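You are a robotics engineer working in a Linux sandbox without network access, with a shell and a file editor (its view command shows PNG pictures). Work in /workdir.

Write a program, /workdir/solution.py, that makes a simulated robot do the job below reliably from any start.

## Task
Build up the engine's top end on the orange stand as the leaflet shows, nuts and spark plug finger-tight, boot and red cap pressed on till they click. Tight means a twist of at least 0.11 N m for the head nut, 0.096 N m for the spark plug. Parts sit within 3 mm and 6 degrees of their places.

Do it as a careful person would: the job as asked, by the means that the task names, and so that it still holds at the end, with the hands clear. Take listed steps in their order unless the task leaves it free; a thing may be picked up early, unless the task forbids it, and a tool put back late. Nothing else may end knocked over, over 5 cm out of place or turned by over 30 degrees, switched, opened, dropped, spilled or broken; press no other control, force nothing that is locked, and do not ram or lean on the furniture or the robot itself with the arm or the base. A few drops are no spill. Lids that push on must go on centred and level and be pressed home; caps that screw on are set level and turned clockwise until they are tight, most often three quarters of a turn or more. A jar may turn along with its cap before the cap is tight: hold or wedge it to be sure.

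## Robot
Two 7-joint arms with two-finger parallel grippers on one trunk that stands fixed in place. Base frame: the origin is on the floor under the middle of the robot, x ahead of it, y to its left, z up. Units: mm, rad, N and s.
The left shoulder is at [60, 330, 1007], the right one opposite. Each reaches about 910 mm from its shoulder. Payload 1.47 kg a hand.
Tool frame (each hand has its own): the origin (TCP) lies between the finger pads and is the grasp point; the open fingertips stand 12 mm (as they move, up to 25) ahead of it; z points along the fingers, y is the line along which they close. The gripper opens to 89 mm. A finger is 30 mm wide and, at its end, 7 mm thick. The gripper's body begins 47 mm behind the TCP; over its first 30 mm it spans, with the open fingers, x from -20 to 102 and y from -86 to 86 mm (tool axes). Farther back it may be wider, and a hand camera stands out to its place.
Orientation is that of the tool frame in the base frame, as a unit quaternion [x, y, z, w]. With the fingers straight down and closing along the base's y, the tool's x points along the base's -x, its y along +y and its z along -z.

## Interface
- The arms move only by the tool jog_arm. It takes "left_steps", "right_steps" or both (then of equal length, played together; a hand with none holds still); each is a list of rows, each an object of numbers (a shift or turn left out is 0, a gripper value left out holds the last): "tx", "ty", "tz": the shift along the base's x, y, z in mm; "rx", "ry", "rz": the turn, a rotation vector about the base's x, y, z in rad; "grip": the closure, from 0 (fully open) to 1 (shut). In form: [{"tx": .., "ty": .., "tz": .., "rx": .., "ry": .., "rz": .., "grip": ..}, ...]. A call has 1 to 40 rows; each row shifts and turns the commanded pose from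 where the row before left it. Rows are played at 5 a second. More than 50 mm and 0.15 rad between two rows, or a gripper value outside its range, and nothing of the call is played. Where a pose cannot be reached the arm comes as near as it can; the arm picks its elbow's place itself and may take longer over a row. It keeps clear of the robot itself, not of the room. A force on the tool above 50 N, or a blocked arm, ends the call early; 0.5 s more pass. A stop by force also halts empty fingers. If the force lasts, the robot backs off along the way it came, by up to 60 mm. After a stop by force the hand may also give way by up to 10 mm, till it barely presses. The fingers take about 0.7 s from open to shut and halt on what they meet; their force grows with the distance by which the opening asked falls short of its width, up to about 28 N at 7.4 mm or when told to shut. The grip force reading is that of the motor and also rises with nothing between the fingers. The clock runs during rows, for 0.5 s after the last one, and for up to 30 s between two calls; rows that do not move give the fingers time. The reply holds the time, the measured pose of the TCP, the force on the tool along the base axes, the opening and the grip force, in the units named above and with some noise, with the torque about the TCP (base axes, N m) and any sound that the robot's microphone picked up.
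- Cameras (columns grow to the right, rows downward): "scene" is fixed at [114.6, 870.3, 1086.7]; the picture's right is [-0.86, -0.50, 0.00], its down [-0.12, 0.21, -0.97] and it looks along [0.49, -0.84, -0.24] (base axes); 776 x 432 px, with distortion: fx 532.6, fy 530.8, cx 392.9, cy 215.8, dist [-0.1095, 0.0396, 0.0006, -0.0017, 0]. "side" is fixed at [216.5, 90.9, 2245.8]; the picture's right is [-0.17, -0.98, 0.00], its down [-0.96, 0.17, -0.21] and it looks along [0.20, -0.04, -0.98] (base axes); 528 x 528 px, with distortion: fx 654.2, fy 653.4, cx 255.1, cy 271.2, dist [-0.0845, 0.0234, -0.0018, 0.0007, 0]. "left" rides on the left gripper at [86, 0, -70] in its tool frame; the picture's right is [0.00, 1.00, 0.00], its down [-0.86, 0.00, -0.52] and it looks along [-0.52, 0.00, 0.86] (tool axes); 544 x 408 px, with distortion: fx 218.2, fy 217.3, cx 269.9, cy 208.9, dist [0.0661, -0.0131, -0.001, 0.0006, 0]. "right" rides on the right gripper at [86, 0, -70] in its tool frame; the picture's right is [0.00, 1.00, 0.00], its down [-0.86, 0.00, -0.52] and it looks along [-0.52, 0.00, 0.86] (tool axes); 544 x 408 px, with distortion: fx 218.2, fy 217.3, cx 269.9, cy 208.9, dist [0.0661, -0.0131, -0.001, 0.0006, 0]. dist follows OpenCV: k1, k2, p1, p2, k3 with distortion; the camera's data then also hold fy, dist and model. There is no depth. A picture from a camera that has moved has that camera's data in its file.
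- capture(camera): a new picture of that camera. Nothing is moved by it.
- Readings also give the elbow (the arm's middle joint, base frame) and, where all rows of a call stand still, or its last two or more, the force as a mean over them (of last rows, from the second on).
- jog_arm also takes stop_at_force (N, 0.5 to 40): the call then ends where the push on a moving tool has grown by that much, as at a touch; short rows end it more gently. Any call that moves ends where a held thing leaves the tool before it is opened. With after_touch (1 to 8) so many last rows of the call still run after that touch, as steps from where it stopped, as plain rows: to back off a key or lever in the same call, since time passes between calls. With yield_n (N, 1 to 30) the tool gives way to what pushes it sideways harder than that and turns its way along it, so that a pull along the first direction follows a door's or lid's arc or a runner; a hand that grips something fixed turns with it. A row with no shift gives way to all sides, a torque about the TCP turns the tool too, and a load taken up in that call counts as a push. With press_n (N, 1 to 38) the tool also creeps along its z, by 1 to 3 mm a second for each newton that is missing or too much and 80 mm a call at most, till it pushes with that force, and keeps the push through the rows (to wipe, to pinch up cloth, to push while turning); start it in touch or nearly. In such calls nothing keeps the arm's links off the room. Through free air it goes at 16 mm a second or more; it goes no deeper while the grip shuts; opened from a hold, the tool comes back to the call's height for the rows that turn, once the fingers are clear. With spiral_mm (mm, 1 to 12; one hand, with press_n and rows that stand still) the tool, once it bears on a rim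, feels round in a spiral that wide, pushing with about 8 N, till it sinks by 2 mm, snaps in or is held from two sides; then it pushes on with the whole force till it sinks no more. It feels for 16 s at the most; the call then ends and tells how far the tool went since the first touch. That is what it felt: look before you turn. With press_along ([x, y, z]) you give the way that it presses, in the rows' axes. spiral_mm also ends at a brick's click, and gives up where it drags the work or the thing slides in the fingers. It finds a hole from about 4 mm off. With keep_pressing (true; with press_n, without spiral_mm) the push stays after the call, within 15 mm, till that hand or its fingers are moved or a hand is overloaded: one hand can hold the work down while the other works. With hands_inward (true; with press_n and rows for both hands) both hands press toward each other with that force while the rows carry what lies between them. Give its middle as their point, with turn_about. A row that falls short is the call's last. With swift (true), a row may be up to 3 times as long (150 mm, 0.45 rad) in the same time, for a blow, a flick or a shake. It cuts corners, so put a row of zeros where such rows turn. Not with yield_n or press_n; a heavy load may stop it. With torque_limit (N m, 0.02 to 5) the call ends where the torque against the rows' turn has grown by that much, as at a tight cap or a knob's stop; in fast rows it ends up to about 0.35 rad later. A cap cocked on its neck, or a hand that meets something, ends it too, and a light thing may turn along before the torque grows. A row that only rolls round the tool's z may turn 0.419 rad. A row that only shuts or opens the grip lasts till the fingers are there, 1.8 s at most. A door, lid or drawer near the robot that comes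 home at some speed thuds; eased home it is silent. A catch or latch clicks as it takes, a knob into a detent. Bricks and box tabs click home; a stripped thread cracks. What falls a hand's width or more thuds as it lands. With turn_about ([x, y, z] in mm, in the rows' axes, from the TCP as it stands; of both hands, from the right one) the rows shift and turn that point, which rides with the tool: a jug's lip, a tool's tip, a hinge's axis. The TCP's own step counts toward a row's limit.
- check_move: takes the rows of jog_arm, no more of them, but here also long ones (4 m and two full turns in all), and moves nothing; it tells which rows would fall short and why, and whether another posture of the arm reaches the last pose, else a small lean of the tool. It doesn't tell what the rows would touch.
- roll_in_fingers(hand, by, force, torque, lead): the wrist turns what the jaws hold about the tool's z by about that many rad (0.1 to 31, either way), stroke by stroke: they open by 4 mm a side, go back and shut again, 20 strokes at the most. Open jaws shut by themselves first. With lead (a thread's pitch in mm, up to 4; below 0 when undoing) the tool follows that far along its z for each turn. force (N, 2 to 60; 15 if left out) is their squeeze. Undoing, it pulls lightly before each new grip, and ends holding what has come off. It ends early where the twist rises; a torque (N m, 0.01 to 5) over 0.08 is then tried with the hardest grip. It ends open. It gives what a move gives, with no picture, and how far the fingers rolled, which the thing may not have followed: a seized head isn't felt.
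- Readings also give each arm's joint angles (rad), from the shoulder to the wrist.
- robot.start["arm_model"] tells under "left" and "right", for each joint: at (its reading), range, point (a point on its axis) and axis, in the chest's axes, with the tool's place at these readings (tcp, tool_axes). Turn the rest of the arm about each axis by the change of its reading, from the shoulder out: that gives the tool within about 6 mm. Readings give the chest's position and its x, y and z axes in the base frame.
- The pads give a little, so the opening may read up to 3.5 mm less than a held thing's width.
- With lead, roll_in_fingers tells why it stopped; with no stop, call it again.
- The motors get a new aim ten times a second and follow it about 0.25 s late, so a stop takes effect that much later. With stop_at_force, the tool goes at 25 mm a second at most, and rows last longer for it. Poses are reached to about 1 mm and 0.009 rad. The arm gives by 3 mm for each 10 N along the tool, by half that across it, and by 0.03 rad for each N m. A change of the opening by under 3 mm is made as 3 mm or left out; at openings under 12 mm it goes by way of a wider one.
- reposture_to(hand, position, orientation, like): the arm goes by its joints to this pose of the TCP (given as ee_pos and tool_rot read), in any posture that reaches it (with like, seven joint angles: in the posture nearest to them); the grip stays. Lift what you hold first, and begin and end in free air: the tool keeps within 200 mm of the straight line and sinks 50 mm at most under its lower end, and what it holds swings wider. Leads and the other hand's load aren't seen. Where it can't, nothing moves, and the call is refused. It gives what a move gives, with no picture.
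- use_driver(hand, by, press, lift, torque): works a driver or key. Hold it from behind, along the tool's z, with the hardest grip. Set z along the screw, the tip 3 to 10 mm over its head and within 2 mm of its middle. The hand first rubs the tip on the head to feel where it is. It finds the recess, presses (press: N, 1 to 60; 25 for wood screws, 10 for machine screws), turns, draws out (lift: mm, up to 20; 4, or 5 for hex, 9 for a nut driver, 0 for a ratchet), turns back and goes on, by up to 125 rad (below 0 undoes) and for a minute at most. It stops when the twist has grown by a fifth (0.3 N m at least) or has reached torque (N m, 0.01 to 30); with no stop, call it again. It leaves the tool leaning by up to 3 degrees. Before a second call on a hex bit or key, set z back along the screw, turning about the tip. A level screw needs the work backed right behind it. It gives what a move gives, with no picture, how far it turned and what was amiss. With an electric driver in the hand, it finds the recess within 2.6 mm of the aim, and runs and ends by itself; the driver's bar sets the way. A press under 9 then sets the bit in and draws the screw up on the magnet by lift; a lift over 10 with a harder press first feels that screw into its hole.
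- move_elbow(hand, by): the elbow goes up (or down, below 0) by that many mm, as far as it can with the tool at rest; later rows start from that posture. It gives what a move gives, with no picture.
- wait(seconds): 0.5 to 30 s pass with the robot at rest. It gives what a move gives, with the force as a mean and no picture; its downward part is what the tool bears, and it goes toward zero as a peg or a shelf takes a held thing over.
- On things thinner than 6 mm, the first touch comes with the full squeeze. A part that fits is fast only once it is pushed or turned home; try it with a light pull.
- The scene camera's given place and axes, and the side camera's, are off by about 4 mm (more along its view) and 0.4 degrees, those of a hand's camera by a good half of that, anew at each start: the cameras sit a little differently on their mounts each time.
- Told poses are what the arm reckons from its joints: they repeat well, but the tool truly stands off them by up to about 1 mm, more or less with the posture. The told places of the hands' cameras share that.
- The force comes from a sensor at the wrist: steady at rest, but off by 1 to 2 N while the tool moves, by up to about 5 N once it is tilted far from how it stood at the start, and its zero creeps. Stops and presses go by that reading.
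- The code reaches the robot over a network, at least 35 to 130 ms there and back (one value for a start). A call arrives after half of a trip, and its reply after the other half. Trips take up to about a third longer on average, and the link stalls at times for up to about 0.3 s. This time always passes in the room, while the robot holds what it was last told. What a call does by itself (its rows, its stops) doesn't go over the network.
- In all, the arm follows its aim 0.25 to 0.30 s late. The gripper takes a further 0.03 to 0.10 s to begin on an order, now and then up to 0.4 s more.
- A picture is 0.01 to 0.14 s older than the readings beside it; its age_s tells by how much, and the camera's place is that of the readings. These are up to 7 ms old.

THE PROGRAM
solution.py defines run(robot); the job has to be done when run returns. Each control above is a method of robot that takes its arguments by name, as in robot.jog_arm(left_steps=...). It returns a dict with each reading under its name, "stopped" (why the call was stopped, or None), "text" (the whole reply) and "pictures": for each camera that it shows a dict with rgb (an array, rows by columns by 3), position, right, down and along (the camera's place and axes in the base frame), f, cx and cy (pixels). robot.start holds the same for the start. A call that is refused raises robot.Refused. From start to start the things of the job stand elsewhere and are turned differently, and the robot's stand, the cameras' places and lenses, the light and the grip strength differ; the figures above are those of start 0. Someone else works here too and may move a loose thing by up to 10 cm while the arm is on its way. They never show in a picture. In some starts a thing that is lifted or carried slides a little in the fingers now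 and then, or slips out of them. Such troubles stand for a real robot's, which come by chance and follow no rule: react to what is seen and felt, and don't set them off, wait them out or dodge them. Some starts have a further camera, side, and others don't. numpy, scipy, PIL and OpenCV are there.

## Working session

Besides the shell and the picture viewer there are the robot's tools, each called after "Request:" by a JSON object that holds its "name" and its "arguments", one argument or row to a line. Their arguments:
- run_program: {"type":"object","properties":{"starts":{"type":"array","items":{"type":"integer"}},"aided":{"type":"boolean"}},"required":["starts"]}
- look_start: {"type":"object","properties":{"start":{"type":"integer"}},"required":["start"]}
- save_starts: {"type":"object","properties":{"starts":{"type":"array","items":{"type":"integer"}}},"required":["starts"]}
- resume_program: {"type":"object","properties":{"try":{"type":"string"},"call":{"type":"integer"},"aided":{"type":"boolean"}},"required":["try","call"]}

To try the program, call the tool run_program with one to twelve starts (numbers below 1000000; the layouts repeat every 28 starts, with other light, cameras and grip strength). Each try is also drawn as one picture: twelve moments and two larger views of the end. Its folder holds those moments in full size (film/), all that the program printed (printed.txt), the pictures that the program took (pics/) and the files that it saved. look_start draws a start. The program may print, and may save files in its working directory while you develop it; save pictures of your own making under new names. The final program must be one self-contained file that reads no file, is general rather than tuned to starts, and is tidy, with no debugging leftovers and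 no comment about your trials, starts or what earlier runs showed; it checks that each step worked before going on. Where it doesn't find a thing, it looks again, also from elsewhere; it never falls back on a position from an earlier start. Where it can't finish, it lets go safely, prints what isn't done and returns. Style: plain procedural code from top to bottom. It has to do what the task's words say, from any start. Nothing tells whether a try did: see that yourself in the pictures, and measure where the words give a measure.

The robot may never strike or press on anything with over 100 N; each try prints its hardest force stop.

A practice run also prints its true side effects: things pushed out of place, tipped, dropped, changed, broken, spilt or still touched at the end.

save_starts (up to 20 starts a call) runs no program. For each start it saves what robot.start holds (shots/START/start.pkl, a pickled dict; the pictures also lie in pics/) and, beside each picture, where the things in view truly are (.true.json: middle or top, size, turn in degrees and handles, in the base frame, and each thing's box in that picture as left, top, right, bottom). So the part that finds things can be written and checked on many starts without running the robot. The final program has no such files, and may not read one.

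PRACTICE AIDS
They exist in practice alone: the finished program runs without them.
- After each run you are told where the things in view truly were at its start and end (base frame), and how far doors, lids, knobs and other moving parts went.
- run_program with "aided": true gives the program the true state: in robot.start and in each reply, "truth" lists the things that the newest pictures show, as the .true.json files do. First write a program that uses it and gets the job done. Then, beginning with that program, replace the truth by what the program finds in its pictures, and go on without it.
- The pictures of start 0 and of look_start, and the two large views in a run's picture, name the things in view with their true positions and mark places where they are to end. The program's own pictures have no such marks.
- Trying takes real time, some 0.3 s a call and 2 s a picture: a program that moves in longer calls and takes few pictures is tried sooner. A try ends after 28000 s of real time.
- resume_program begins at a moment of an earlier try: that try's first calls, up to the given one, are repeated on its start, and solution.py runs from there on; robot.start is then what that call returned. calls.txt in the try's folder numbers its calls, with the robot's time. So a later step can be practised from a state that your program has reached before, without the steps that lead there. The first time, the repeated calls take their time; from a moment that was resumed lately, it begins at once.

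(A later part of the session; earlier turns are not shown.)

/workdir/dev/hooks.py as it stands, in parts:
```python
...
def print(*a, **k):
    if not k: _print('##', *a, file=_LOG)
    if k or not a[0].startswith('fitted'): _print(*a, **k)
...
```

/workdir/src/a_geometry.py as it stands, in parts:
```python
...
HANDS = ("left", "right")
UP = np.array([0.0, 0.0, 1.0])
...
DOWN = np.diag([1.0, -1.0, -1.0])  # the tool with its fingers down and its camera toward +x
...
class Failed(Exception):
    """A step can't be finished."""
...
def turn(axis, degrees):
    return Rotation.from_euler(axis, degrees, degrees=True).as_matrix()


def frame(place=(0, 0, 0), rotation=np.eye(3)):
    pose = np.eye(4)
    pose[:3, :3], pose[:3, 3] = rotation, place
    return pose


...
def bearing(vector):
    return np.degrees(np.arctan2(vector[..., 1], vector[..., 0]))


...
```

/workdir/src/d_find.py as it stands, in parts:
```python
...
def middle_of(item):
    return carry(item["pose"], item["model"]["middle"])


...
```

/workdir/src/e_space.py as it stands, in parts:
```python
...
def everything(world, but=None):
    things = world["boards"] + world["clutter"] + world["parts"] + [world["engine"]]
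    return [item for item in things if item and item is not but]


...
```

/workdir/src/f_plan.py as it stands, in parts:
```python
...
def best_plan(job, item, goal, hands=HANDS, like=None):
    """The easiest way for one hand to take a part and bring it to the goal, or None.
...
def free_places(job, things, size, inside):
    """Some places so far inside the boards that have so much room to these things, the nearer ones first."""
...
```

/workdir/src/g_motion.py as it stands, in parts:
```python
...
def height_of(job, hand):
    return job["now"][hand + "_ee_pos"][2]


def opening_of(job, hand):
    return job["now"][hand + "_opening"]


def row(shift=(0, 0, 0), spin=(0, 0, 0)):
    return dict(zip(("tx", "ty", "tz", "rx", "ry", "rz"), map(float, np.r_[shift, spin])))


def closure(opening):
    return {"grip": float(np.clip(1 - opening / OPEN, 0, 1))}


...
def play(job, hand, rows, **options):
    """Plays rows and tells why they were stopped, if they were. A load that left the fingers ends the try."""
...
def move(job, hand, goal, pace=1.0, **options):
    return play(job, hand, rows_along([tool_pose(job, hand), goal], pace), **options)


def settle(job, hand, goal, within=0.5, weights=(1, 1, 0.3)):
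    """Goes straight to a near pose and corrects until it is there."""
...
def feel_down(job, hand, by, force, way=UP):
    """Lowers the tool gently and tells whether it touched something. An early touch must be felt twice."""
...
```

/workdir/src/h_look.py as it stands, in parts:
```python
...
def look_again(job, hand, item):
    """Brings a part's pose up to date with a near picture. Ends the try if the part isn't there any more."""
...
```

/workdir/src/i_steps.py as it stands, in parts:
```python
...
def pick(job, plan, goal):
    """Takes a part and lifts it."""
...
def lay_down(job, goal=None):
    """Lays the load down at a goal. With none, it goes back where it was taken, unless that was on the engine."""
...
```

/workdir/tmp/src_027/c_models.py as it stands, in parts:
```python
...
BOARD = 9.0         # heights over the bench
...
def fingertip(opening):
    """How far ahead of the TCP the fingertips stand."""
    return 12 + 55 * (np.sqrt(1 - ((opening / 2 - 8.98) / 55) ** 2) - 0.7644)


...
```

```bash
cd /workdir; ls runs | tail -20; grep -n -E "again|get hold|slipped|STEP|^ *\.[0-9]" runs/029_start119/log.txt | grep -v -E "op 8[89]" | sed -E 's/ J \[[^]]*\]//; s/ +/ /g' | cut -c1-190 | head -150
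```

```text
024_start66
024_start67
024_start82
025_start51
026_start61
027_start112
027_start113
027_start114
027_start115
027_start116
027_start117
027_start118
027_start119
027_start120
027_start121
027_start122
027_start123
028_start123
029_start119
030_start122
1: STEP 12 washer t 535.8 real 683
7: .541 l j15 [ 390.4 400.8 1026.7] ln0 tw-12 F [-0.3, -1.0, -0.1] Mz 0.0 op 23.9 
8: .544 r j13 [ 610.2 -176.4 834.5] ln0 tw-70 F [0.8, -0.2, 0.2] Mz 0.0 op 30.8 
9: look 1 ['look_again']
10: again washer 0.83 [ 611.6 -176.4 751.3] az5.2 tilt0.0 d [ 1.2 -0. -0. ] T[ 610. -176. 750.] y-86 t0
12: .545 r j1 [ 611.4 -176.9 834.8] ln0 tw-70 F [0.9, 0.0, 0.1] Mz 0.0 op 30.8 
13: .548 r j9 [ 611.3 -176.4 799.3] ln0 tw-70 F [0.9, -0.4, -0.3] Mz 0.0 op 30.8 
14: look 2 ['look_again']
15: again washer 0.82 [ 611.6 -176.4 751.3] az7.2 tilt0.0 d [ 0. 0. -0.] T[ 610. -176. 750.] y-86 t0
17: .549 r j1 [ 612.4 -176.8 797.7] ln0 tw-69 F [0.9, -0.1, -0.3] Mz 0.0 op 30.8 
18: .550 r j1 [ 611.3 -176.7 797.5] ln0 tw-68 F [0.8, -0.1, -0.2] Mz -0.01 op 30.8 
19: .552 r j7 [ 611. -176.7 774.7] ln0 tw-68 F [0.4, 0.1, -0.5] Mz 0.0 op 30.8 stopped in row 7 (right hand): FORCE
20: .554 r j3 [ 612.6 -175.4 775.2] ln0 tw-68 F [1.9, 0.7, 4.0] Mz -0.02 op 16.4 
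21: .556 r j4 [ 610.6 -176.4 817.8] ln0 tw-68 F [0.9, 0.2, -0.2] Mz 0.0 op 16.4 
23: .560 r j15 [569.8 -61.2 800.8] ln0 tw2 F [0.3, 0.2, -0.3] Mz 0.0 op 16.4 
24: .560 r j1 [570.9 -62.9 794.6] ln0 tw2 F [0.9, 0.0, -0.3] Mz 0.0 op 16.4 
25: .561 r j1 [569.8 -61.7 794.7] ln0 tw2 F [0.6, 0.1, -0.3] Mz 0.01 op 16.4 
26: .563 r j6 [569.5 -61.4 774.8] ln0 tw2 F [0.6, -0.1, 0.6] Mz -0.01 op 16.4 stopped in row 6 (right hand): FORCE
27: .565 r j6 [568.9 -61.6 813.4] ln0 tw2 F [0.1, -0.5, -0.6] Mz -0.01 op 23.7 
29: .570 r j14 [ 390.4 -399.9 1027.6] ln0 tw12 F [0.9, -0.2, -0.5] Mz -0.01 op 23.7 
30: .574 l j16 [560.3 -61.5 834.6] ln0 tw38 F [-0.3, -1.0, 0.0] Mz 0.0 op 30.8 
31: look 3 ['look_again']
32: again washer 0.87 [569.1 -61. 751.3] az-0.1 tilt0.0 d [-0.9 1. -0. ] T[569. -61. 750.] y-4 t0
34: .575 l j1 [560.6 -60.9 834.6] ln0 tw38 F [-0.3, -1.0, -0.4] Mz 0.0 op 30.8 
35: .577 l j9 [560.5 -61.4 799.5] ln0 tw38 F [-0.1, -0.7, 0.1] Mz 0.0 op 30.8 
36: look 4 ['look_again']
37: again washer 0.82 [569. -61.6 751.3] az4.6 tilt0.0 d [-0. -0.6 -0. ] T[569. -61. 750.] y-4 t0
39: .579 l j2 [560.6 -61.3 797.2] ln0 tw43 F [-0.1, -0.6, 0.1] Mz 0.0 op 30.8 
40: .579 l j1 [559.4 -63. 797.6] ln0 tw43 F [-0.1, -0.8, 0.0] Mz 0.0 op 30.8 
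41: .580 l j1 [560.5 -62.7 797.4] ln0 tw42 F [-0.4, -0.9, 0.0] Mz 0.01 op 30.8 
42: .581 l j1 [559.4 -61.5 797.4] ln0 tw43 F [-0.3, -0.8, -0.1] Mz 0.0 op 30.8 
43: .584 l j7 [559.8 -61.6 774.1] ln0 tw43 F [-0.5, -0.4, 0.5] Mz 0.0 op 30.8 stopped in row 7 (left hand): FORCE
44: .585 l j3 [560.7 -61.6 774.5] ln0 tw43 F [-0.6, 1.5, 5.2] Mz 0.0 op 16.4 
45: .586 l j4 [559.5 -62. 790.9] ln0 tw43 F [-0.1, -0.6, 0.2] Mz 0.0 op 9.9 stopped in row 3 (left hand): the held thing left the tool
46:## the washer slipped out of the fingers; trying again
75: look 15 ['look_again']
76: again washer 0.76 [567.5 -58.3 751.3] az-0.2 tilt0.0 d [-1.4 0.2 0.6] T[568. -58. 750.] y-7 t0
79: .637 l j16 [577.2 -58. 834.3] ln0 tw37 F [-0.2, -0.8, 0.4] Mz 0.01 op 30.4 
80: look 16 ['look_again']
81: again washer 0.81 [568.4 -58.6 751.3] az0.4 tilt0.0 d [ 0.9 -0.3 -0. ] T[568. -58. 750.] y-7 t0
83: .638 l j1 [577.4 -59.3 834.3] ln0 tw37 F [-0.3, -0.7, 0.5] Mz 0.0 op 30.4 
84: .640 l j9 [577.4 -58.5 798.8] ln0 tw37 F [-0.1, -0.9, 0.1] Mz 0.01 op 30.4 
85: look 17 ['look_again']
86: again washer 0.78 [568.9 -58.7 751.3] az3.4 tilt0.0 d [ 0.5 -0.1 0. ] T[568. -58. 750.] y-7 t0
88: .642 l j1 [578. -58.8 798.7] ln0 tw40 F [0.0, -0.8, 0.3] Mz 0.01 op 30.4 
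89: .642 l j1 [578.2 -57.7 797.2] ln0 tw40 F [-0.2, -0.9, 0.1] Mz 0.01 op 30.4 
90: .643 l j1 [577.4 -58.3 796.7] ln0 tw40 F [-0.3, -0.7, 0.2] Mz 0.01 op 30.4 
91: .644 l j1 [578. -58. 797.7] ln0 tw41 F [0.3, -0.9, 0.1] Mz 0.0 op 30.4 
92: .646 l j7 [578.4 -57.9 774.1] ln0 tw40 F [-0.6, -0.4, 1.0] Mz 0.01 op 30.4 stopped in row 7 (left hand): FORCE
93: .648 l j3 [579. -58.1 774.5] ln0 tw40 F [-0.3, 0.1, 5.1] Mz 0.01 op 16.4 
94: .649 l j4 [578.2 -57.8 790.4] ln0 tw41 F [-0.2, -0.6, 0.0] Mz 0.01 op 10.8 stopped in row 3 (left hand): the held thing left the tool
95:## the washer slipped out of the fingers; trying again
125: look 28 ['look_again']
126:## the washer isn't where it was seen; trying again
156: look 39 ['look_again']
157: again washer 0.74 [1046.9 390.6 749.6] az69.7 tilt61.7 d [163.5 247.9 0.6] T[709. 160. 894.] y90 t0
192: look 50 ['look_again']
193: again washer 0.70 [568.5 -57.1 751.3] az0.4 tilt0.0 d [-0.4 0.2 0.3] T[568. -57. 750.] y-8 t0
196: .789 l j16 [558.5 -56.6 834. ] ln0 tw38 F [-0.1, -0.5, 0.1] Mz 0.0 op 30.8 
197: look 51 ['look_again']
198: again washer 0.86 [568. -57.6 751.4] az-7.2 tilt0.0 d [-0.5 -0.5 0. ] T[568. -57. 750.] y-8 t0
200: .791 l j2 [559.9 -56.6 834.2] ln0 tw31 F [-0.1, -0.7, 0.1] Mz 0.01 op 30.8 
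201: .793 l j9 [559.7 -56.5 799.7] ln0 tw31 F [-0.1, -0.6, 0.2] Mz 0.01 op 30.8 
202: look 52 ['look_again']
203: again washer 0.80 [568.2 -57.5 751.3] az-4.5 tilt0.0 d [ 0.3 0. -0. ] T[568. -57. 750.] y-8 t0
205: .794 l j1 [559.5 -57.2 797.1] ln0 tw33 F [0.0, -0.7, 0.2] Mz 0.01 op 30.8 
206: .797 l j7 [559. -56.8 774.2] ln0 tw33 F [-0.2, -0.2, 0.9] Mz 0.02 op 30.8 stopped in row 7 (left hand): FORCE
207: .798 l j3 [561. -56.2 776.3] ln0 tw33 F [-1.0, 2.1, 7.6] Mz 0.03 op 12.5 
208: .800 l j5 [559.4 -57.5 811.8] ln0 tw33 F [0.2, -0.6, 0.0] Mz 0.01 op 31.2 
209:## the fingers didn't get hold of the washer; trying again
234: .842 l j16 [576.3 -46.3 836.8] ln0 tw92 F [-0.1, -0.8, -0.1] Mz 0.0 op 30.4 
235: look 63 ['look_again']
236: again washer 0.83 [567.7 -56. 751.3] az2.2 tilt0.0 d [-1.7 0.4 -3.1] T[568. -56. 750.] y-8 t0
238: .843 l j2 [573.3 -49.7 836.9] ln0 tw84 F [-0.1, -0.3, -0.1] Mz 0.0 op 30.4 
239: .846 l j10 [573.6 -49.2 798.9] ln0 tw84 F [-0.4, -1.0, 0.0] Mz 0.01 op 30.4 
240: look 64 ['look_again']
241: again washer 0.78 [567.9 -55.8 751.3] az3.7 tilt0.0 d [ 0.2 0.1 -0. ] T[568. -56. 750.] y-8 t0
243: .847 l j1 [574. -49. 798.1] ln0 tw85 F [-0.2, -0.7, -0.2] Mz 0.01 op 30.4 
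244: .849 l j7 [574.8 -49.1 774.1] ln0 tw85 F [0.0, -0.8, 0.8] Mz 0.01 op 30.4 stopped in row 7 (left hand): FORCE
245: .851 l j3 [574.9 -49.6 776.3] ln0 tw85 F [-1.2, 0.2, 8.0] Mz -0.01 op 11.6 
246: .853 l j5 [574.2 -48.5 811.8] ln0 tw85 F [-0.4, -0.5, -0.1] Mz 0.01 op 30.4 
247:## the fingers didn't get hold of the washer; trying again
249: .856 l j5 [561.5 -62.7 834.9] ln0 tw87 F [-0.4, -0.8, 0.2] Mz 0.01 op 30.4 
250: look 65 ['look_again']
251: again washer 0.83 [567. -55.7 751.3] az5.2 tilt0.0 d [-0.9 0.2 -0. ] T[567. -55. 750.] y-9 t0
253: .857 l j1 [561.8 -63. 835. ] ln0 tw88 F [0.0, -0.5, 0.1] Mz 0.01 op 30.4 
254: .859 l j9 [561.6 -62.8 798.5] ln0 tw88 F [0.0, -0.8, 0.2] Mz 0.0 op 30.4 
255: look 66 ['look_again']
256: again washer 0.80 [566.9 -55.4 751.3] az1.2 tilt0.0 d [-0.1 0.3 -0. ] T[567. -55. 750.] y-9 t0
258: .860 l j1 [560.8 -61.6 798.2] ln1 tw84 F [-0.2, -0.5, 0.0] Mz 0.0 op 30.4 
259: .863 l j7 [560.6 -61.9 774.3] ln0 tw84 F [-0.5, -0.5, 1.0] Mz 0.02 op 30.8 stopped in row 7 (left hand): FORCE
260: .864 l j3 [562. -62.5 776.4] ln1 tw84 F [-0.7, -0.2, 7.3] Mz 0.01 op 12.0 
261: .867 l j5 [561.2 -62. 811.7] ln0 tw84 F [0.0, -0.4, -0.1] Mz 0.01 op 31.2 
262:## the fingers didn't get hold of the washer; trying again
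264: .869 l j5 [560.4 -61.9 835.1] ln0 tw84 F [-0.2, -0.6, 0.2] Mz 0.01 op 31.2 
265: look 67 ['look_again']
266: again washer 0.82 [566.4 -54.6 751.3] az4.8 tilt0.0 d [-0.5 0.8 0. ] T[567. -54. 750.] y-8 t0
268: .870 l j1 [560.5 -62. 835.1] ln0 tw88 F [-0.4, -0.9, 0.1] Mz 0.0 op 31.2 
269: .872 l j9 [560.6 -61.4 799.3] ln0 tw88 F [-0.1, -0.7, 0.1] Mz 0.01 op 31.2 
270: look 68 ['look_again']
271: again washer 0.82 [566.1 -54.5 751.3] az4.6 tilt0.0 d [-0.3 0.1 -0. ] T[567. -54. 750.] y-8 t0
273: .874 l j1 [560.3 -61. 797. ] ln0 tw87 F [-0.2, -0.8, 0.0] Mz 0.01 op 31.2 
274: .876 l j7 [559.9 -61.7 774.2] ln0 tw87 F [-0.3, -0.5, 0.5] Mz 0.02 op 30.8 stopped in row 7 (left hand): FORCE
275: .878 l j3 [560.3 -61.6 774.5] ln0 tw87 F [-2.8, 0.9, 5.5] Mz 0.01 op 16.4 
276: .879 l j4 [559.4 -61.3 794.1] ln0 tw87 F [-0.6, -0.5, -0.8] Mz 0.01 op 9.7 stopped in row 3 (left hand): the held thing left the tool
277:## the washer slipped out of the fingers; trying again
307: look 79 ['look_again']
308: again washer 0.75 [1045.2 389.7 750. ] az68.5 tilt58.2 d [160.9 246.8 1.1] T[709. 160. 894.] y90 t0
343: look 90 ['look_again']
344: again washer 0.80 [566.3 -52.2 751.3] az1.2 tilt0.0 d [-0. 0.3 0.3] T[565. -53. 750.] y-6 t0
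347: .972 l j16 [575.2 -51.7 834.1] ln0 tw38 F [-0.2, -0.2, -0.1] Mz 0.0 op 30.4 
348: look 91 ['look_again']
349: again washer 0.83 [565.5 -53.1 751.4] az0.5 tilt0.0 d [-0.8 -0.9 0. ] T[565. -53. 750.] y-6 t0
351: .973 l j1 [575.2 -52.6 835.6] ln0 tw38 F [-0.2, -0.4, -0.1] Mz 0.0 op 30.4 
352: .976 l j10 [574.8 -52.6 798.6] ln0 tw38 F [-0.2, -0.7, 0.0] Mz 0.01 op 30.4 
353: look 92 ['look_again']
354: again washer 0.77 [565.7 -52.8 751.4] az2.8 tilt0.0 d [ 0.2 0.3 -0. ] T[565. -53. 750.] y-6 t0
356: .977 l j1 [575. -52.4 798.2] ln0 tw39 F [-0.3, -0.4, 0.0] Mz 0.01 op 30.4 
357: .979 l j7 [574.9 -52.3 774.1] ln0 tw39 F [-0.5, -0.2, 0.6] Mz 0.01 op 30.4 stopped in row 7 (left hand): FORCE
358: .980 l j3 [575.8 -52.5 774.5] ln1 tw39 F [-0.4, -0.2, 4.2] Mz 0.02 op 16.4 
359: .982 l j4 [574.5 -52.5 817. ] ln0 tw39 F [-0.2, -0.4, -0.1] Mz 0.01 op 16.4 
360: .986 l j17 [645. 166.4 940.6] ln0 tw107 F [-0.4, -0.6, 0.0] Mz 0.01 op 16.4 
364: .987 l j1 [644.6 167.4 938.6] ln0 tw108 F [-0.5, -0.4, -0.2] Mz 0.0 op 16.4 
365: .988 l j1 [643.8 168.7 937.5] ln0 tw108 F [-0.2, -0.6, -0.1] Mz 0.0 op 16.4 
366: .989 l j1 [643.6 167.6 937.9] ln0 tw108 F [-0.4, -0.5, -0.1] Mz 0.01 op 16.4 
368: .990 l j3 [643.9 168. 929.9] ln0 tw108 F [0.0, 0.0, 0.2] Mz 0.01 op 16.4 
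370: .993 l j7 [643.7 167.8 971.5] ln0 tw108 F [-0.3, -0.4, -0.1] Mz 0.01 op 23.7 
```

```bash
cd /workdir; for r in runs/027_start*; do echo $r $(grep -c "slipped" $r/log.txt) $(grep "^ *load" $r/log.txt | sed -E 's/.* d \[ *([-0-9.]+) +([-0-9.]+) +([-0-9.]+) *\].*/\3/' | awk '$1>2{n++} END{print n+0}'); done
cat > dev/t_tip.py <<'EOF'
def bring_in_reach(job):
    import random
    random.seed(int(job['now']['time'] * 10))
    for hand in HANDS:
        items = [i for i in job['parts'] if i['kind'] == 'washer' and i['pose'][2, 3] > job['bench'] + 13]
        places = free_places(job, everything(job), 28, 45)
        goal = {"targets": np.array([frame(p, turn('z', a)) for p in places for a in range(0, 360, 30)]), "entry": 30, "drop": 4.0, "drop cost": 0.3}
        plans = [p for p in (best_plan(job, i, goal, [hand]) for i in items) if p]
        if not plans: print('no plan', hand); continue
        _bp = best_plan
        try:
            globals()['best_plan'] = lambda j, i, g, hands=None, like=None: _bp(j, i, g, [hand], like)
            pick(job, min(plans, key=lambda p: p['cost']), goal); lay_down(job, goal)
        except Missed as e: print('setup', e); continue
        finally: globals()['best_plan'] = _bp
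        item = job['parts'][-1]
        configs = [(s, p, c) for s in (0, 9) for p in (1.0, 2.5) for c in ((12,), (21, 13.5), (21, 17.5, 12))] * 2
        random.shuffle(configs)
        for slide, press, seq in configs:
            try:
                rot = turn('z', bearing(middle_of(item) - job['shoulders'][hand]) + 30) @ DOWN
                at = lambda h: frame(np.r_[middle_of(item)[:2], job['bench'] + BOARD + fingertip(31) + h] + rot[:, 0] * slide, rot)
                move(job, hand, at(26), 0.7); play(job, hand, [closure(31)])
                look_again(job, hand, item)
                settle(job, hand, at(20), 0.5)
                feel_down(job, hand, 24, 4)
                z0 = height_of(job, hand)
                play(job, hand, [row(-press * UP), row()] + [closure(c) for c in seq])
                op, z1, F = opening_of(job, hand), height_of(job, hand), job['now'][hand + '_ft_force']
                play(job, hand, [row(8 * UP)] * 2 + [row(15 * UP)])
                play(job, hand, [row((20, 0, 0)), row((-20, 0, 0))])
                op2 = opening_of(job, hand)
                print('T %s slide %d press %.1f seq %s: dz %.1f Fz %.1f op %.1f -> %.1f %s' % (hand, slide, press, seq, z1 - z0, F[2], op, op2, 'OK' if op2 > 15.5 else 'FAIL'))
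                if op2 > 15.5: feel_down(job, hand, height_of(job, hand) - z0 - 0.5, 3)
                play(job, hand, [closure(31), row(), row(8 * UP), row(15 * UP)])
                item['views'] = []
            except Missed as e: print('lost', e); break
        play(job, hand, [row(15 * UP)] * 4)
    raise Failed('test')
def finish(job): pass
EOF
python build.py t_tip; cat build.py
```

```text
runs/027_start112 1 0
runs/027_start113 0 0
runs/027_start114 0 0
runs/027_start115 0 2
runs/027_start116 0 0
runs/027_start117 0 0
runs/027_start118 0 0
runs/027_start119 0 2
runs/027_start120 0 0
runs/027_start121 0 0
runs/027_start122 0 0
runs/027_start123 0 0
2302 lines
import sys,glob
s=''.join(open(f).read() for f in sorted(glob.glob('/workdir/src/[a-z]_*.py')))
if len(sys.argv)>1: s+=open('/workdir/dev/hooks.py').read()+''.join(open('/workdir/dev/%s.py'%m).read() for m in sys.argv[1:] if m!='log')
compile(s,'solution.py','exec');open('/workdir/solution.py','w').write(s);print(len(s.split('\n')),'lines')
```

Request:
{"name": "run_program", "arguments": {
  "starts": [113,114,116,119]
}}

```text
start 113: the program ran to its end; ended at 762 s after 613 calls; force stops 0; side effects: none; picture: runs/031_start113/film.png
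truly, at the start (base frame, mm): crankcase middle [722.0, 20.0, 823.0], turned -93.0 degrees; base gasket middle [740.0, 363.0, 757.0], turned -16.0 degrees; cylinder barrel middle [762.0, 216.0, 779.0], turned -90.0 degrees; hollow dowel middle [666.0, 451.0, 748.0], turned -157.0 degrees; hollow dowel middle [617.0, 270.0, 757.0], turned 41.0 degrees; hollow dowel middle [543.0, 190.0, 757.0], turned -106.0 degrees; hollow dowel middle [608.0, 87.0, 748.0], turned 27.0 degrees; head gasket middle [773.0, -363.0, 754.0], turned -42.0 degrees; cylinder head middle [746.0, -193.0, 762.0], turned 102.0 degrees; copper washer middle [663.0, -132.0, 758.0], turned -91.0 degrees; copper washer middle [662.0, -192.0, 758.0], turned -91.0 degrees; copper washer middle [662.0, -252.0, 758.0], turned -91.0 degrees; copper washer middle [661.0, -312.0, 758.0], turned -91.0 degrees; head nut middle [533.0, 15.0, 746.0], turned 96.0 degrees; head nut middle [574.0, -162.0, 755.0], turned -141.0 degrees; head nut middle [657.0, -422.0, 746.0], turned 11.0 degrees
truly, at the end (base frame, mm): crankcase middle [722.0, 20.0, 823.0], turned -93.0 degrees; base gasket middle [740.0, 363.0, 757.0], turned -16.0 degrees; cylinder barrel middle [762.0, 216.0, 779.0], turned -90.0 degrees; hollow dowel middle [666.0, 451.0, 748.0], turned -157.0 degrees; hollow dowel middle [617.0, 270.0, 757.0], turned 41.0 degrees; hollow dowel middle [543.0, 190.0, 757.0], turned -106.0 degrees; hollow dowel middle [608.0, 87.0, 748.0], turned 27.0 degrees; head gasket middle [773.0, -363.0, 754.0], turned -42.0 degrees; cylinder head middle [746.0, -193.0, 762.0], turned 102.0 degrees; copper washer middle [576.0, 355.0, 750.0], turned -69.0 degrees; copper washer middle [619.0, -287.0, 750.0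], turned -88.0 degrees; copper washer middle [662.0, -252.0, 758.0], turned -91.0 degrees; copper washer middle [661.0, -312.0, 758.0], turned -91.0 degrees; head nut middle [533.0, 15.0, 746.0], turned 96.0 degrees; head nut middle [574.0, -162.0, 755.0], turned -141.0 degrees; head nut middle [657.0, -422.0, 746.0], turned 11.0 degrees
dz 0.4 Fz 2.8 op 16.7 -> 16.7 OK
T left slide 0 press 2.5 seq (21, 13.5): dz 0.3 Fz 6.5 op 16.7 -> 16.7 OK
T left slide 0 press 1.0 seq (21, 17.5, 12): dz 0.4 Fz 2.9 op 16.7 -> 16.7 OK
T left slide 0 press 2.5 seq (12,): dz 0.5 Fz 6.5 op 16.7 -> 16.7 OK
T left slide 9 press 2.5 seq (12,): dz 0.7 Fz 7.2 op 16.7 -> 16.7 OK
T left slide 0 press 2.5 seq (21, 17.5, 12): dz 0.6 Fz 6.1 op 16.7 -> 16.7 OK
T left slide 0 press 1.0 seq (21, 17.5, 12): dz 0.5 Fz 3.6 op 16.7 -> 16.7 OK
T left slide 0 press 1.0 seq (12,): dz 0.3 Fz 2.5 op 16.7 -> 16.7 OK
T right slide 9 press 2.5 seq (12,): dz 0.4 Fz 5.3 op 16.5 -> 16.5 OK
T right slide 9 press 2.5 seq (21, 13.5): dz 0.4 Fz 5.0 op 16.5 -> 16.5 OK
T right slide 9 press 1.0 seq (12,): dz 0.5 Fz 3.2 op 16.5 -> 16.5 OK
T right slide 0 press 2.5 seq (21, 13.5): dz 0.2 Fz 5.3 op 16.5 -> 16.5 OK
T right slide 9 press 1.0 seq (21, 13.5): dz 0.3 Fz 2.3 op 16.5 -> 16.5 OK
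T right slide 0 press 1.0 seq (21, 17.5, 12): dz 0.2 Fz 2.5 op 16.5 -> 16.5 OK
T right slide 0 press 1.0 seq (21, 13.5): dz 0.3 Fz 2.4 op 16.5 -> 16.5 OK
T right slide 0 press 2.5 seq (12,): dz 0.7 Fz 5.1 op 16.5 -> 16.5 OK
T right slide 0 press 2.5 seq (21, 17.5, 12): dz 0.0 Fz 4.1 op 16.5 -> 16.5 OK
T right slide 9 press 1.0 seq (21, 17.5, 12): dz 0.3 Fz 2.5 op 16.5 -> 16.5 OK
T right slide 9 press 1.0 seq (21, 13.5): dz 0.1 Fz 1.9 op 16.5 -> 16.7 OK
T right slide 9 press 2.5 seq (21, 13.5): dz 0.1 Fz 6.6 op 16.7 -> 16.7 OK
T right slide 9 press 2.5 seq (12,): dz 0.5 Fz 5.4 op 16.7 -> 16.7 OK
T right slide 0 press 1.0 seq (21, 13.5): dz 0.4 Fz 3.1 op 16.7 -> 16.7 OK
T right slide 0 press 2.5 seq (12,): dz 0.3 Fz 5.5 op 16.5 -> 16.7 OK
T right slide 9 press 1.0 seq (21, 17.5, 12): dz 0.4 Fz 2.5 op 16.7 -> 16.7 OK
T right slide 0 press 2.5 seq (21, 17.5, 12): dz 0.5 Fz 5.5 op 16.7 -> 16.7 OK
T right slide 0 press 2.5 seq (21, 13.5): dz 0.5 Fz 4.3 op 16.7 -> 16.7 OK
T right slide 0 press 1.0 seq (12,): dz 0.6 Fz 2.6 op 16.5 -> 16.5 OK
T right slide 9 press 2.5 seq (21, 17.5, 12): dz 0.1 Fz 5.4 op 16.5 -> 16.5 OK
T right slide 9 press 2.5 seq (21, 17.5, 12): dz 0.3 Fz 4.7 op 16.5 -> 16.5 OK
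T right slide 0 press 1.0 seq (21, 17.5, 12): dz 0.3 Fz 2.5 op 16.5 -> 16.5 OK
T right slide 9 press 1.0 seq (12,): dz 0.3 Fz 2.5 op 16.5 -> 16.5 OK
T right slide 0 press 1.0 seq (12,): dz 0.6 Fz 3.4 op 16.5 -> 16.5 OK
stopped: test
not done: cap, dowel, dowel, base gasket, barrel, dowel, dowel, head gasket, head, washer, washer, washer, washer, nut, nut, nut, nut, plug, boot

start 114: the program ran to its end; ended at 783 s after 607 calls; force stops 2, the hardest at 50 N; side effects: none; picture: runs/031_start114/film.png
truly, at the start (base frame, mm): crankcase middle [672.0, 81.0, 823.0], turned -79.0 degrees; base gasket middle [665.0, 417.0, 758.0], turned -90.0 degrees; cylinder barrel middle [632.0, 254.0, 779.0], turned -5.0 degrees; hollow dowel middle [515.0, 489.0, 757.0], turned 26.0 degrees; hollow dowel middle [482.0, 489.0, 757.0], turned -50.0 degrees; hollow dowel middle [496.0, 245.0, 757.0], turned 155.0 degrees; hollow dowel middle [456.0, 237.0, 757.0], turned 16.0 degrees; head gasket middle [626.0, -314.0, 754.0], turned 85.0 degrees; cylinder head middle [639.0, -115.0, 762.0], turned -90.0 degrees; copper washer middle [532.0, -84.0, 758.0], turned -90.0 degrees; copper washer middle [532.0, -144.0, 758.0], turned -90.0 degrees; copper washer middle [531.0, -204.0, 758.0], turned -90.0 degrees; copper washer middle [531.0, -264.0, 758.0], turned -90.0 degrees; head nut middle [445.0, 110.0, 746.0], turned -177.0 degrees; head nut middle [466.0, -328.0, 755.0], turned -88.0 degrees; head nut middle [492.0, -257.0, 755.0], turned 36.0 degrees
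truly, at the end (base frame, mm): crankcase middle [672.0, 81.0, 823.0], turned -79.0 degrees; base gasket middle [665.0, 417.0, 758.0], turned -90.0 degrees; cylinder barrel middle [632.0, 254.0, 779.0], turned -5.0 degrees; hollow dowel middle [515.0, 489.0, 757.0], turned 26.0 degrees; hollow dowel middle [482.0, 489.0, 757.0], turned -50.0 degrees; hollow dowel middle [496.0, 245.0, 757.0], turned 155.0 degrees; hollow dowel middle [456.0, 237.0, 757.0], turned 16.0 degrees; head gasket middle [626.0, -314.0, 754.0], turned 86.0 degrees; cylinder head middle [639.0, -115.0, 762.0], turned -90.0 degrees; copper washer middle [499.0, 315.0, 750.0], turned -94.0 degrees; copper washer middle [532.0, -144.0, 758.0], turned -90.0 degrees; copper washer middle [531.0, -204.0, 758.0], turned -90.0 degrees; copper washer middle [494.0, -123.0, 750.0], turned -68.0 degrees; head nut middle [445.0, 110.0, 746.0], turned -177.0 degrees; head nut middle [466.0, -328.0, 755.0], turned -88.0 degrees; head nut middle [492.0, -257.0, 755.0], turned 36.0 degrees
-> 13.9 FAIL
T left slide 9 press 2.5 seq (12,): dz 0.1 Fz 7.0 op 16.8 -> 16.8 OK
T left slide 0 press 1.0 seq (21, 17.5, 12): dz 0.3 Fz 2.4 op 16.3 -> 16.3 OK
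T left slide 9 press 1.0 seq (21, 13.5): dz 0.4 Fz 3.1 op 16.8 -> 16.3 OK
T left slide 0 press 1.0 seq (21, 17.5, 12): dz 0.3 Fz 3.1 op 16.3 -> 16.3 OK
T left slide 9 press 2.5 seq (21, 17.5, 12): dz 0.2 Fz 6.4 op 16.3 -> 16.3 OK
T left slide 9 press 1.0 seq (21, 13.5): dz 0.3 Fz 3.0 op 16.8 -> 16.8 OK
T left slide 9 press 2.5 seq (21, 17.5, 12): dz 0.4 Fz 6.3 op 16.8 -> 16.8 OK
T right slide 9 press 1.0 seq (21, 13.5): dz 1.9 Fz 5.6 op 10.8 -> 13.7 FAIL
T right slide 0 press 1.0 seq (12,): dz 2.0 Fz 6.4 op 12.0 -> 11.5 FAIL
T right slide 0 press 2.5 seq (12,): dz 2.0 Fz 9.3 op 11.5 -> 11.5 FAIL
T right slide 0 press 1.0 seq (21, 13.5): dz 0.2 Fz 3.2 op 16.8 -> 16.8 OK
T right slide 9 press 1.0 seq (12,): dz 0.3 Fz 3.7 op 16.8 -> 16.8 OK
T right slide 0 press 1.0 seq (21, 13.5): dz 0.3 Fz 3.7 op 16.8 -> 16.8 OK
T right slide 9 press 2.5 seq (12,): dz 0.2 Fz 6.9 op 16.8 -> 16.8 OK
T right slide 9 press 1.0 seq (21, 17.5, 12): dz 0.2 Fz 5.1 op 16.3 -> 16.3 OK
T right slide 9 press 2.5 seq (21, 13.5): dz 0.4 Fz 6.3 op 16.3 -> 16.3 OK
T right slide 0 press 1.0 seq (21, 17.5, 12): dz 0.3 Fz 4.3 op 16.3 -> 16.3 OK
T right slide 9 press 2.5 seq (21, 17.5, 12): dz 0.4 Fz 6.9 op 16.3 -> 16.3 OK
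T right slide 0 press 2.5 seq (21, 17.5, 12): dz 0.2 Fz 6.8 op 16.3 -> 16.3 OK
T right slide 0 press 2.5 seq (21, 17.5, 12): dz 0.4 Fz 6.2 op 16.3 -> 16.3 OK
T right slide 9 press 1.0 seq (21, 13.5): dz 0.4 Fz 2.7 op 16.3 -> 16.3 OK
T right slide 9 press 2.5 seq (21, 13.5): dz 0.4 Fz 0.9 op 16.8 -> 16.8 OK
T right slide 0 press 2.5 seq (12,): dz 0.3 Fz 6.2 op 16.8 -> 16.8 OK
T right slide 0 press 1.0 seq (21, 17.5, 12): dz 0.3 Fz 3.2 op 16.3 -> 16.3 OK
T right slide 0 press 2.5 seq (21, 13.5): dz 0.3 Fz 6.5 op 16.8 -> 16.8 OK
T right slide 9 press 1.0 seq (21, 17.5, 12): dz 0.3 Fz 3.4 op 16.3 -> 16.3 OK
T right slide 9 press 2.5 seq (12,): dz 0.0 Fz 7.5 op 16.3 -> 16.3 OK
T right slide 9 press 1.0 seq (12,): dz 0.4 Fz 5.0 op 16.3 -> 16.3 OK
T right slide 9 press 2.5 seq (21, 17.5, 12): dz 0.2 Fz 6.5 op 16.3 -> 16.3 OK
T right slide 0 press 1.0 seq (12,): dz 0.2 Fz 3.1 op 16.3 -> 16.3 OK
T right slide 0 press 2.5 seq (21, 13.5): dz 0.2 Fz 6.9 op 16.8 -> 16.8 OK
stopped: test
not done: cap, dowel, dowel, base gasket, barrel, dowel, dowel, head gasket, head, washer, washer, washer, washer, nut, nut, nut, nut, plug, boot

start 116: the program ran to its end; ended at 760 s after 608 calls; force stops 0; side effects: none; picture: runs/031_start116/film.png
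truly, at the start (base frame, mm): crankcase middle [563.0, 126.0, 823.0], turned -180.0 degrees; base gasket middle [615.0, 467.0, 758.0], turned -90.0 degrees; cylinder barrel middle [646.0, 285.0, 779.0], turned -154.0 degrees; hollow dowel middle [553.0, 467.0, 757.0], turned -98.0 degrees; hollow dowel middle [492.0, 549.0, 748.0], turned 116.0 degrees; hollow dowel middle [521.0, 296.0, 757.0], turned -128.0 degrees; hollow dowel middle [460.0, 298.0, 757.0], turned -177.0 degrees; head gasket middle [655.0, -192.0, 753.0], turned -115.0 degrees; cylinder head middle [593.0, -73.0, 762.0], turned -90.0 degrees; copper washer middle [486.0, -42.0, 758.0], turned -90.0 degrees; copper washer middle [486.0, -102.0, 758.0], turned -90.0 degrees; copper washer middle [486.0, -162.0, 758.0], turned -90.0 degrees; copper washer middle [485.0, -222.0, 758.0], turned -90.0 degrees; head nut middle [416.0, 44.0, 746.0], turned -54.0 degrees; head nut middle [470.0, -269.0, 755.0], turned 33.0 degrees; head nut middle [423.0, -119.0, 755.0], turned -86.0 degrees
truly, at the end (base frame, mm): crankcase middle [563.0, 126.0, 823.0], turned -180.0 degrees; base gasket middle [615.0, 467.0, 758.0], turned -90.0 degrees; cylinder barrel middle [647.0, 285.0, 779.0], turned -154.0 degrees; hollow dowel middle [553.0, 467.0, 757.0], turned -98.0 degrees; hollow dowel middle [492.0, 549.0, 748.0], turned 116.0 degrees; hollow dowel middle [521.0, 296.0, 757.0], turned -128.0 degrees; hollow dowel middle [460.0, 298.0, 757.0], turned -177.0 degrees; head gasket middle [655.0, -192.0, 753.0], turned -115.0 degrees; cylinder head middle [593.0, -73.0, 762.0], turned -90.0 degrees; copper washer middle [441.0, -79.0, 750.0], turned -59.0 degrees; copper washer middle [486.0, -102.0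, 758.0], turned -90.0 degrees; copper washer middle [486.0, -162.0, 758.0], turned -90.0 degrees; copper washer middle [451.0, 354.0, 750.0], turned -44.0 degrees; head nut middle [416.0, 44.0, 746.0], turned -54.0 degrees; head nut middle [470.0, -269.0, 755.0], turned 33.0 degrees; head nut middle [423.0, -119.0, 755.0], turned -86.0 degrees
): dz 0.3 Fz 3.4 op 16.8 -> 16.8 OK
T left slide 0 press 1.0 seq (21, 17.5, 12): dz 0.3 Fz 2.6 op 16.5 -> 16.5 OK
T left slide 9 press 2.5 seq (21, 13.5): dz 0.2 Fz 8.5 op 16.8 -> 16.8 OK
T left slide 9 press 1.0 seq (21, 17.5, 12): dz 0.3 Fz 3.7 op 16.5 -> 16.5 OK
T left slide 0 press 1.0 seq (12,): dz 0.3 Fz 3.2 op 16.5 -> 16.5 OK
T left slide 9 press 2.5 seq (12,): dz 0.3 Fz 8.7 op 16.8 -> 16.8 OK
T left slide 9 press 1.0 seq (12,): dz 0.3 Fz 3.6 op 16.8 -> 16.8 OK
T left slide 0 press 1.0 seq (21, 13.5): dz 0.2 Fz 5.3 op 16.5 -> 16.8 OK
T right slide 9 press 1.0 seq (21, 17.5, 12): dz 0.4 Fz 2.9 op 16.8 -> 16.8 OK
T right slide 9 press 1.0 seq (12,): dz 0.4 Fz 2.8 op 16.8 -> 16.8 OK
T right slide 0 press 1.0 seq (21, 17.5, 12): dz 0.4 Fz 2.9 op 16.8 -> 16.8 OK
T right slide 9 press 2.5 seq (21, 13.5): dz 0.3 Fz 6.1 op 16.8 -> 16.8 OK
T right slide 9 press 2.5 seq (21, 17.5, 12): dz 0.3 Fz 5.9 op 16.5 -> 16.8 OK
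T right slide 9 press 1.0 seq (21, 17.5, 12): dz 0.3 Fz 3.2 op 16.5 -> 16.5 OK
T right slide 0 press 2.5 seq (21, 13.5): dz 0.5 Fz 6.4 op 16.8 -> 16.8 OK
T right slide 9 press 1.0 seq (21, 13.5): dz 0.3 Fz 2.8 op 16.5 -> 16.5 OK
T right slide 0 press 2.5 seq (21, 17.5, 12): dz 0.3 Fz 6.7 op 16.5 -> 16.5 OK
T right slide 9 press 1.0 seq (12,): dz 0.4 Fz 2.5 op 16.5 -> 16.5 OK
T right slide 9 press 1.0 seq (21, 13.5): dz 0.5 Fz 2.7 op 16.5 -> 16.5 OK
T right slide 9 press 2.5 seq (21, 13.5): dz 0.1 Fz 6.7 op 16.5 -> 16.5 OK
T right slide 0 press 2.5 seq (21, 17.5, 12): dz 0.3 Fz 6.2 op 16.5 -> 16.5 OK
T right slide 0 press 2.5 seq (12,): dz 0.2 Fz 6.4 op 16.8 -> 16.8 OK
T right slide 9 press 2.5 seq (12,): dz 0.3 Fz 6.0 op 16.5 -> 16.5 OK
T right slide 0 press 1.0 seq (12,): dz 0.4 Fz 3.0 op 16.5 -> 16.5 OK
T right slide 0 press 1.0 seq (21, 13.5): dz 0.2 Fz 4.5 op 16.8 -> 16.8 OK
T right slide 0 press 1.0 seq (21, 13.5): dz 0.3 Fz 3.2 op 16.5 -> 16.5 OK
T right slide 9 press 2.5 seq (12,): dz 0.6 Fz 6.2 op 16.5 -> 16.5 OK
T right slide 0 press 1.0 seq (12,): dz 0.3 Fz 3.9 op 16.5 -> 16.5 OK
T right slide 0 press 1.0 seq (21, 17.5, 12): dz 0.3 Fz 2.6 op 16.8 -> 16.8 OK
T right slide 0 press 2.5 seq (21, 13.5): dz 0.3 Fz 7.8 op 16.8 -> 16.8 OK
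T right slide 0 press 2.5 seq (12,): dz 0.6 Fz 7.1 op 16.5 -> 16.5 OK
T right slide 9 press 2.5 seq (21, 17.5, 12): dz -0.1 Fz 6.4 op 16.8 -> 16.8 OK
stopped: test
not done: cap, dowel, dowel, base gasket, barrel, dowel, dowel, head gasket, head, washer, washer, washer, washer, nut, nut, nut, nut, plug, boot

start 119: the program ran to its end; ended at 813 s after 618 calls; force stops 0; side effects: none; picture: runs/031_start119/film.png
truly, at the start (base frame, mm): crankcase middle [663.0, 127.0, 823.0], turned -88.0 degrees; base gasket middle [715.0, 467.0, 758.0], turned -90.0 degrees; cylinder barrel middle [712.0, 316.0, 779.0], turned -90.0 degrees; hollow dowel middle [544.0, 495.0, 757.0], turned 115.0 degrees; hollow dowel middle [603.0, 249.0, 757.0], turned -179.0 degrees; hollow dowel middle [482.0, 448.0, 748.0], turned -153.0 degrees; hollow dowel middle [612.0, 437.0, 757.0], turned 130.0 degrees; head gasket middle [720.0, -233.0, 758.0], turned -102.0 degrees; cylinder head middle [710.0, -48.0, 762.0], turned 81.0 degrees; copper washer middle [605.0, -32.0, 758.0], turned -90.0 degrees; copper washer middle [605.0, -92.0, 758.0], turned -90.0 degrees; copper washer middle [605.0, -152.0, 758.0], turned -90.0 degrees; copper washer middle [605.0, -212.0, 758.0], turned -90.0 degrees; head nut middle [539.0, 32.0, 746.0], turned 118.0 degrees; head nut middle [500.0, -84.0, 755.0], turned 110.0 degrees; head nut middle [800.0, -232.0, 751.0], turned 70.0 degrees
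truly, at the end (base frame, mm): crankcase middle [663.0, 127.0, 823.0], turned -88.0 degrees; base gasket middle [715.0, 467.0, 758.0], turned -90.0 degrees; cylinder barrel middle [712.0, 316.0, 779.0], turned -90.0 degrees; hollow dowel middle [544.0, 495.0, 757.0], turned 115.0 degrees; hollow dowel middle [603.0, 249.0, 757.0], turned -179.0 degrees; hollow dowel middle [482.0, 448.0, 748.0], turned -153.0 degrees; hollow dowel middle [612.0, 437.0, 757.0], turned 130.0 degrees; head gasket middle [720.0, -233.0, 758.0], turned -102.0 degrees; cylinder head middle [710.0, -48.0, 762.0], turned 81.0 degrees; copper washer middle [605.0, -32.0, 758.0], turned -90.0 degrees; copper washer middle [537.0, 367.0, 750.0], turned -88.0 degrees; copper washer middle [605.0, -152.0, 758.0], turned -90.0 degrees; copper washer middle [562.0, -66.0, 750.0], turned -65.0 degrees; head nut middle [539.0, 32.0, 746.0], turned 118.0 degrees; head nut middle [500.0, -84.0, 755.0], turned 110.0 degrees; head nut middle [801.0, -232.0, 750.0], turned 69.0 degrees
4 -> 16.4 OK
T left slide 9 press 2.5 seq (12,): dz 0.3 Fz 6.6 op 16.8 -> 16.8 OK
T left slide 0 press 1.0 seq (21, 17.5, 12): dz 0.3 Fz 2.7 op 16.4 -> 16.4 OK
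T left slide 9 press 1.0 seq (21, 13.5): dz 0.3 Fz 4.7 op 16.4 -> 16.4 OK
T left slide 0 press 1.0 seq (21, 17.5, 12): dz 0.3 Fz 2.6 op 16.4 -> 16.4 OK
T left slide 9 press 2.5 seq (21, 17.5, 12): dz 0.3 Fz 6.2 op 16.4 -> 16.4 OK
T left slide 9 press 1.0 seq (21, 13.5): dz 0.5 Fz 2.8 op 16.4 -> 16.4 OK
T left slide 9 press 2.5 seq (21, 17.5, 12): dz 0.3 Fz 5.8 op 16.4 -> 16.4 OK
T right slide 9 press 1.0 seq (21, 13.5): dz 1.8 Fz 4.9 op 14.0 -> 14.0 FAIL
T right slide 0 press 1.0 seq (12,): dz 2.2 Fz 5.7 op 12.0 -> 12.0 FAIL
T right slide 0 press 2.5 seq (12,): dz 0.2 Fz 5.5 op 16.8 -> 16.8 OK
T right slide 0 press 1.0 seq (21, 13.5): dz 0.4 Fz 2.4 op 16.8 -> 16.8 OK
T right slide 9 press 1.0 seq (12,): dz 0.3 Fz 2.6 op 16.4 -> 16.4 OK
T right slide 0 press 1.0 seq (21, 13.5): dz 0.3 Fz 2.4 op 16.8 -> 16.8 OK
T right slide 9 press 2.5 seq (12,): dz 0.3 Fz 5.1 op 16.8 -> 16.8 OK
T right slide 9 press 1.0 seq (21, 17.5, 12): dz 0.4 Fz 2.9 op 16.8 -> 16.8 OK
T right slide 9 press 2.5 seq (21, 13.5): dz 0.2 Fz 4.7 op 16.8 -> 16.8 OK
T right slide 0 press 1.0 seq (21, 17.5, 12): dz 0.2 Fz 2.9 op 16.8 -> 16.8 OK
T right slide 9 press 2.5 seq (21, 17.5, 12): dz 0.0 Fz 5.3 op 16.4 -> 16.4 OK
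T right slide 0 press 2.5 seq (21, 17.5, 12): dz 0.2 Fz 3.6 op 16.4 -> 16.4 OK
T right slide 0 press 2.5 seq (21, 17.5, 12): dz 0.0 Fz 4.1 op 16.8 -> 16.8 OK
T right slide 9 press 1.0 seq (21, 13.5): dz 0.2 Fz 2.4 op 16.4 -> 16.4 OK
T right slide 9 press 2.5 seq (21, 13.5): dz 0.0 Fz 4.4 op 16.4 -> 16.4 OK
T right slide 0 press 2.5 seq (12,): dz 0.2 Fz 4.4 op 16.4 -> 16.4 OK
T right slide 0 press 1.0 seq (21, 17.5, 12): dz 0.3 Fz 2.0 op 16.4 -> 16.4 OK
T right slide 0 press 2.5 seq (21, 13.5): dz 0.1 Fz 5.2 op 16.4 -> 16.4 OK
T right slide 9 press 1.0 seq (21, 17.5, 12): dz 0.2 Fz 2.3 op 16.4 -> 16.4 OK
T right slide 9 press 2.5 seq (12,): dz 0.9 Fz 5.9 op 16.4 -> 10.4 FAIL
T right slide 9 press 1.0 seq (12,): dz 0.5 Fz 4.2 op 16.4 -> 16.4 OK
T right slide 9 press 2.5 seq (21, 17.5, 12): dz 0.3 Fz 5.5 op 16.4 -> 16.4 OK
T right slide 0 press 1.0 seq (12,): dz 0.4 Fz 4.0 op 16.4 -> 16.4 OK
T right slide 0 press 2.5 seq (21, 13.5): dz 0.4 Fz 5.3 op 16.8 -> 16.8 OK
stopped: test
not done: cap, dowel, dowel, base gasket, barrel, dowel, dowel, head gasket, head, washer, washer, washer, washer, nut, nut, nut, nut, plug, boot
```

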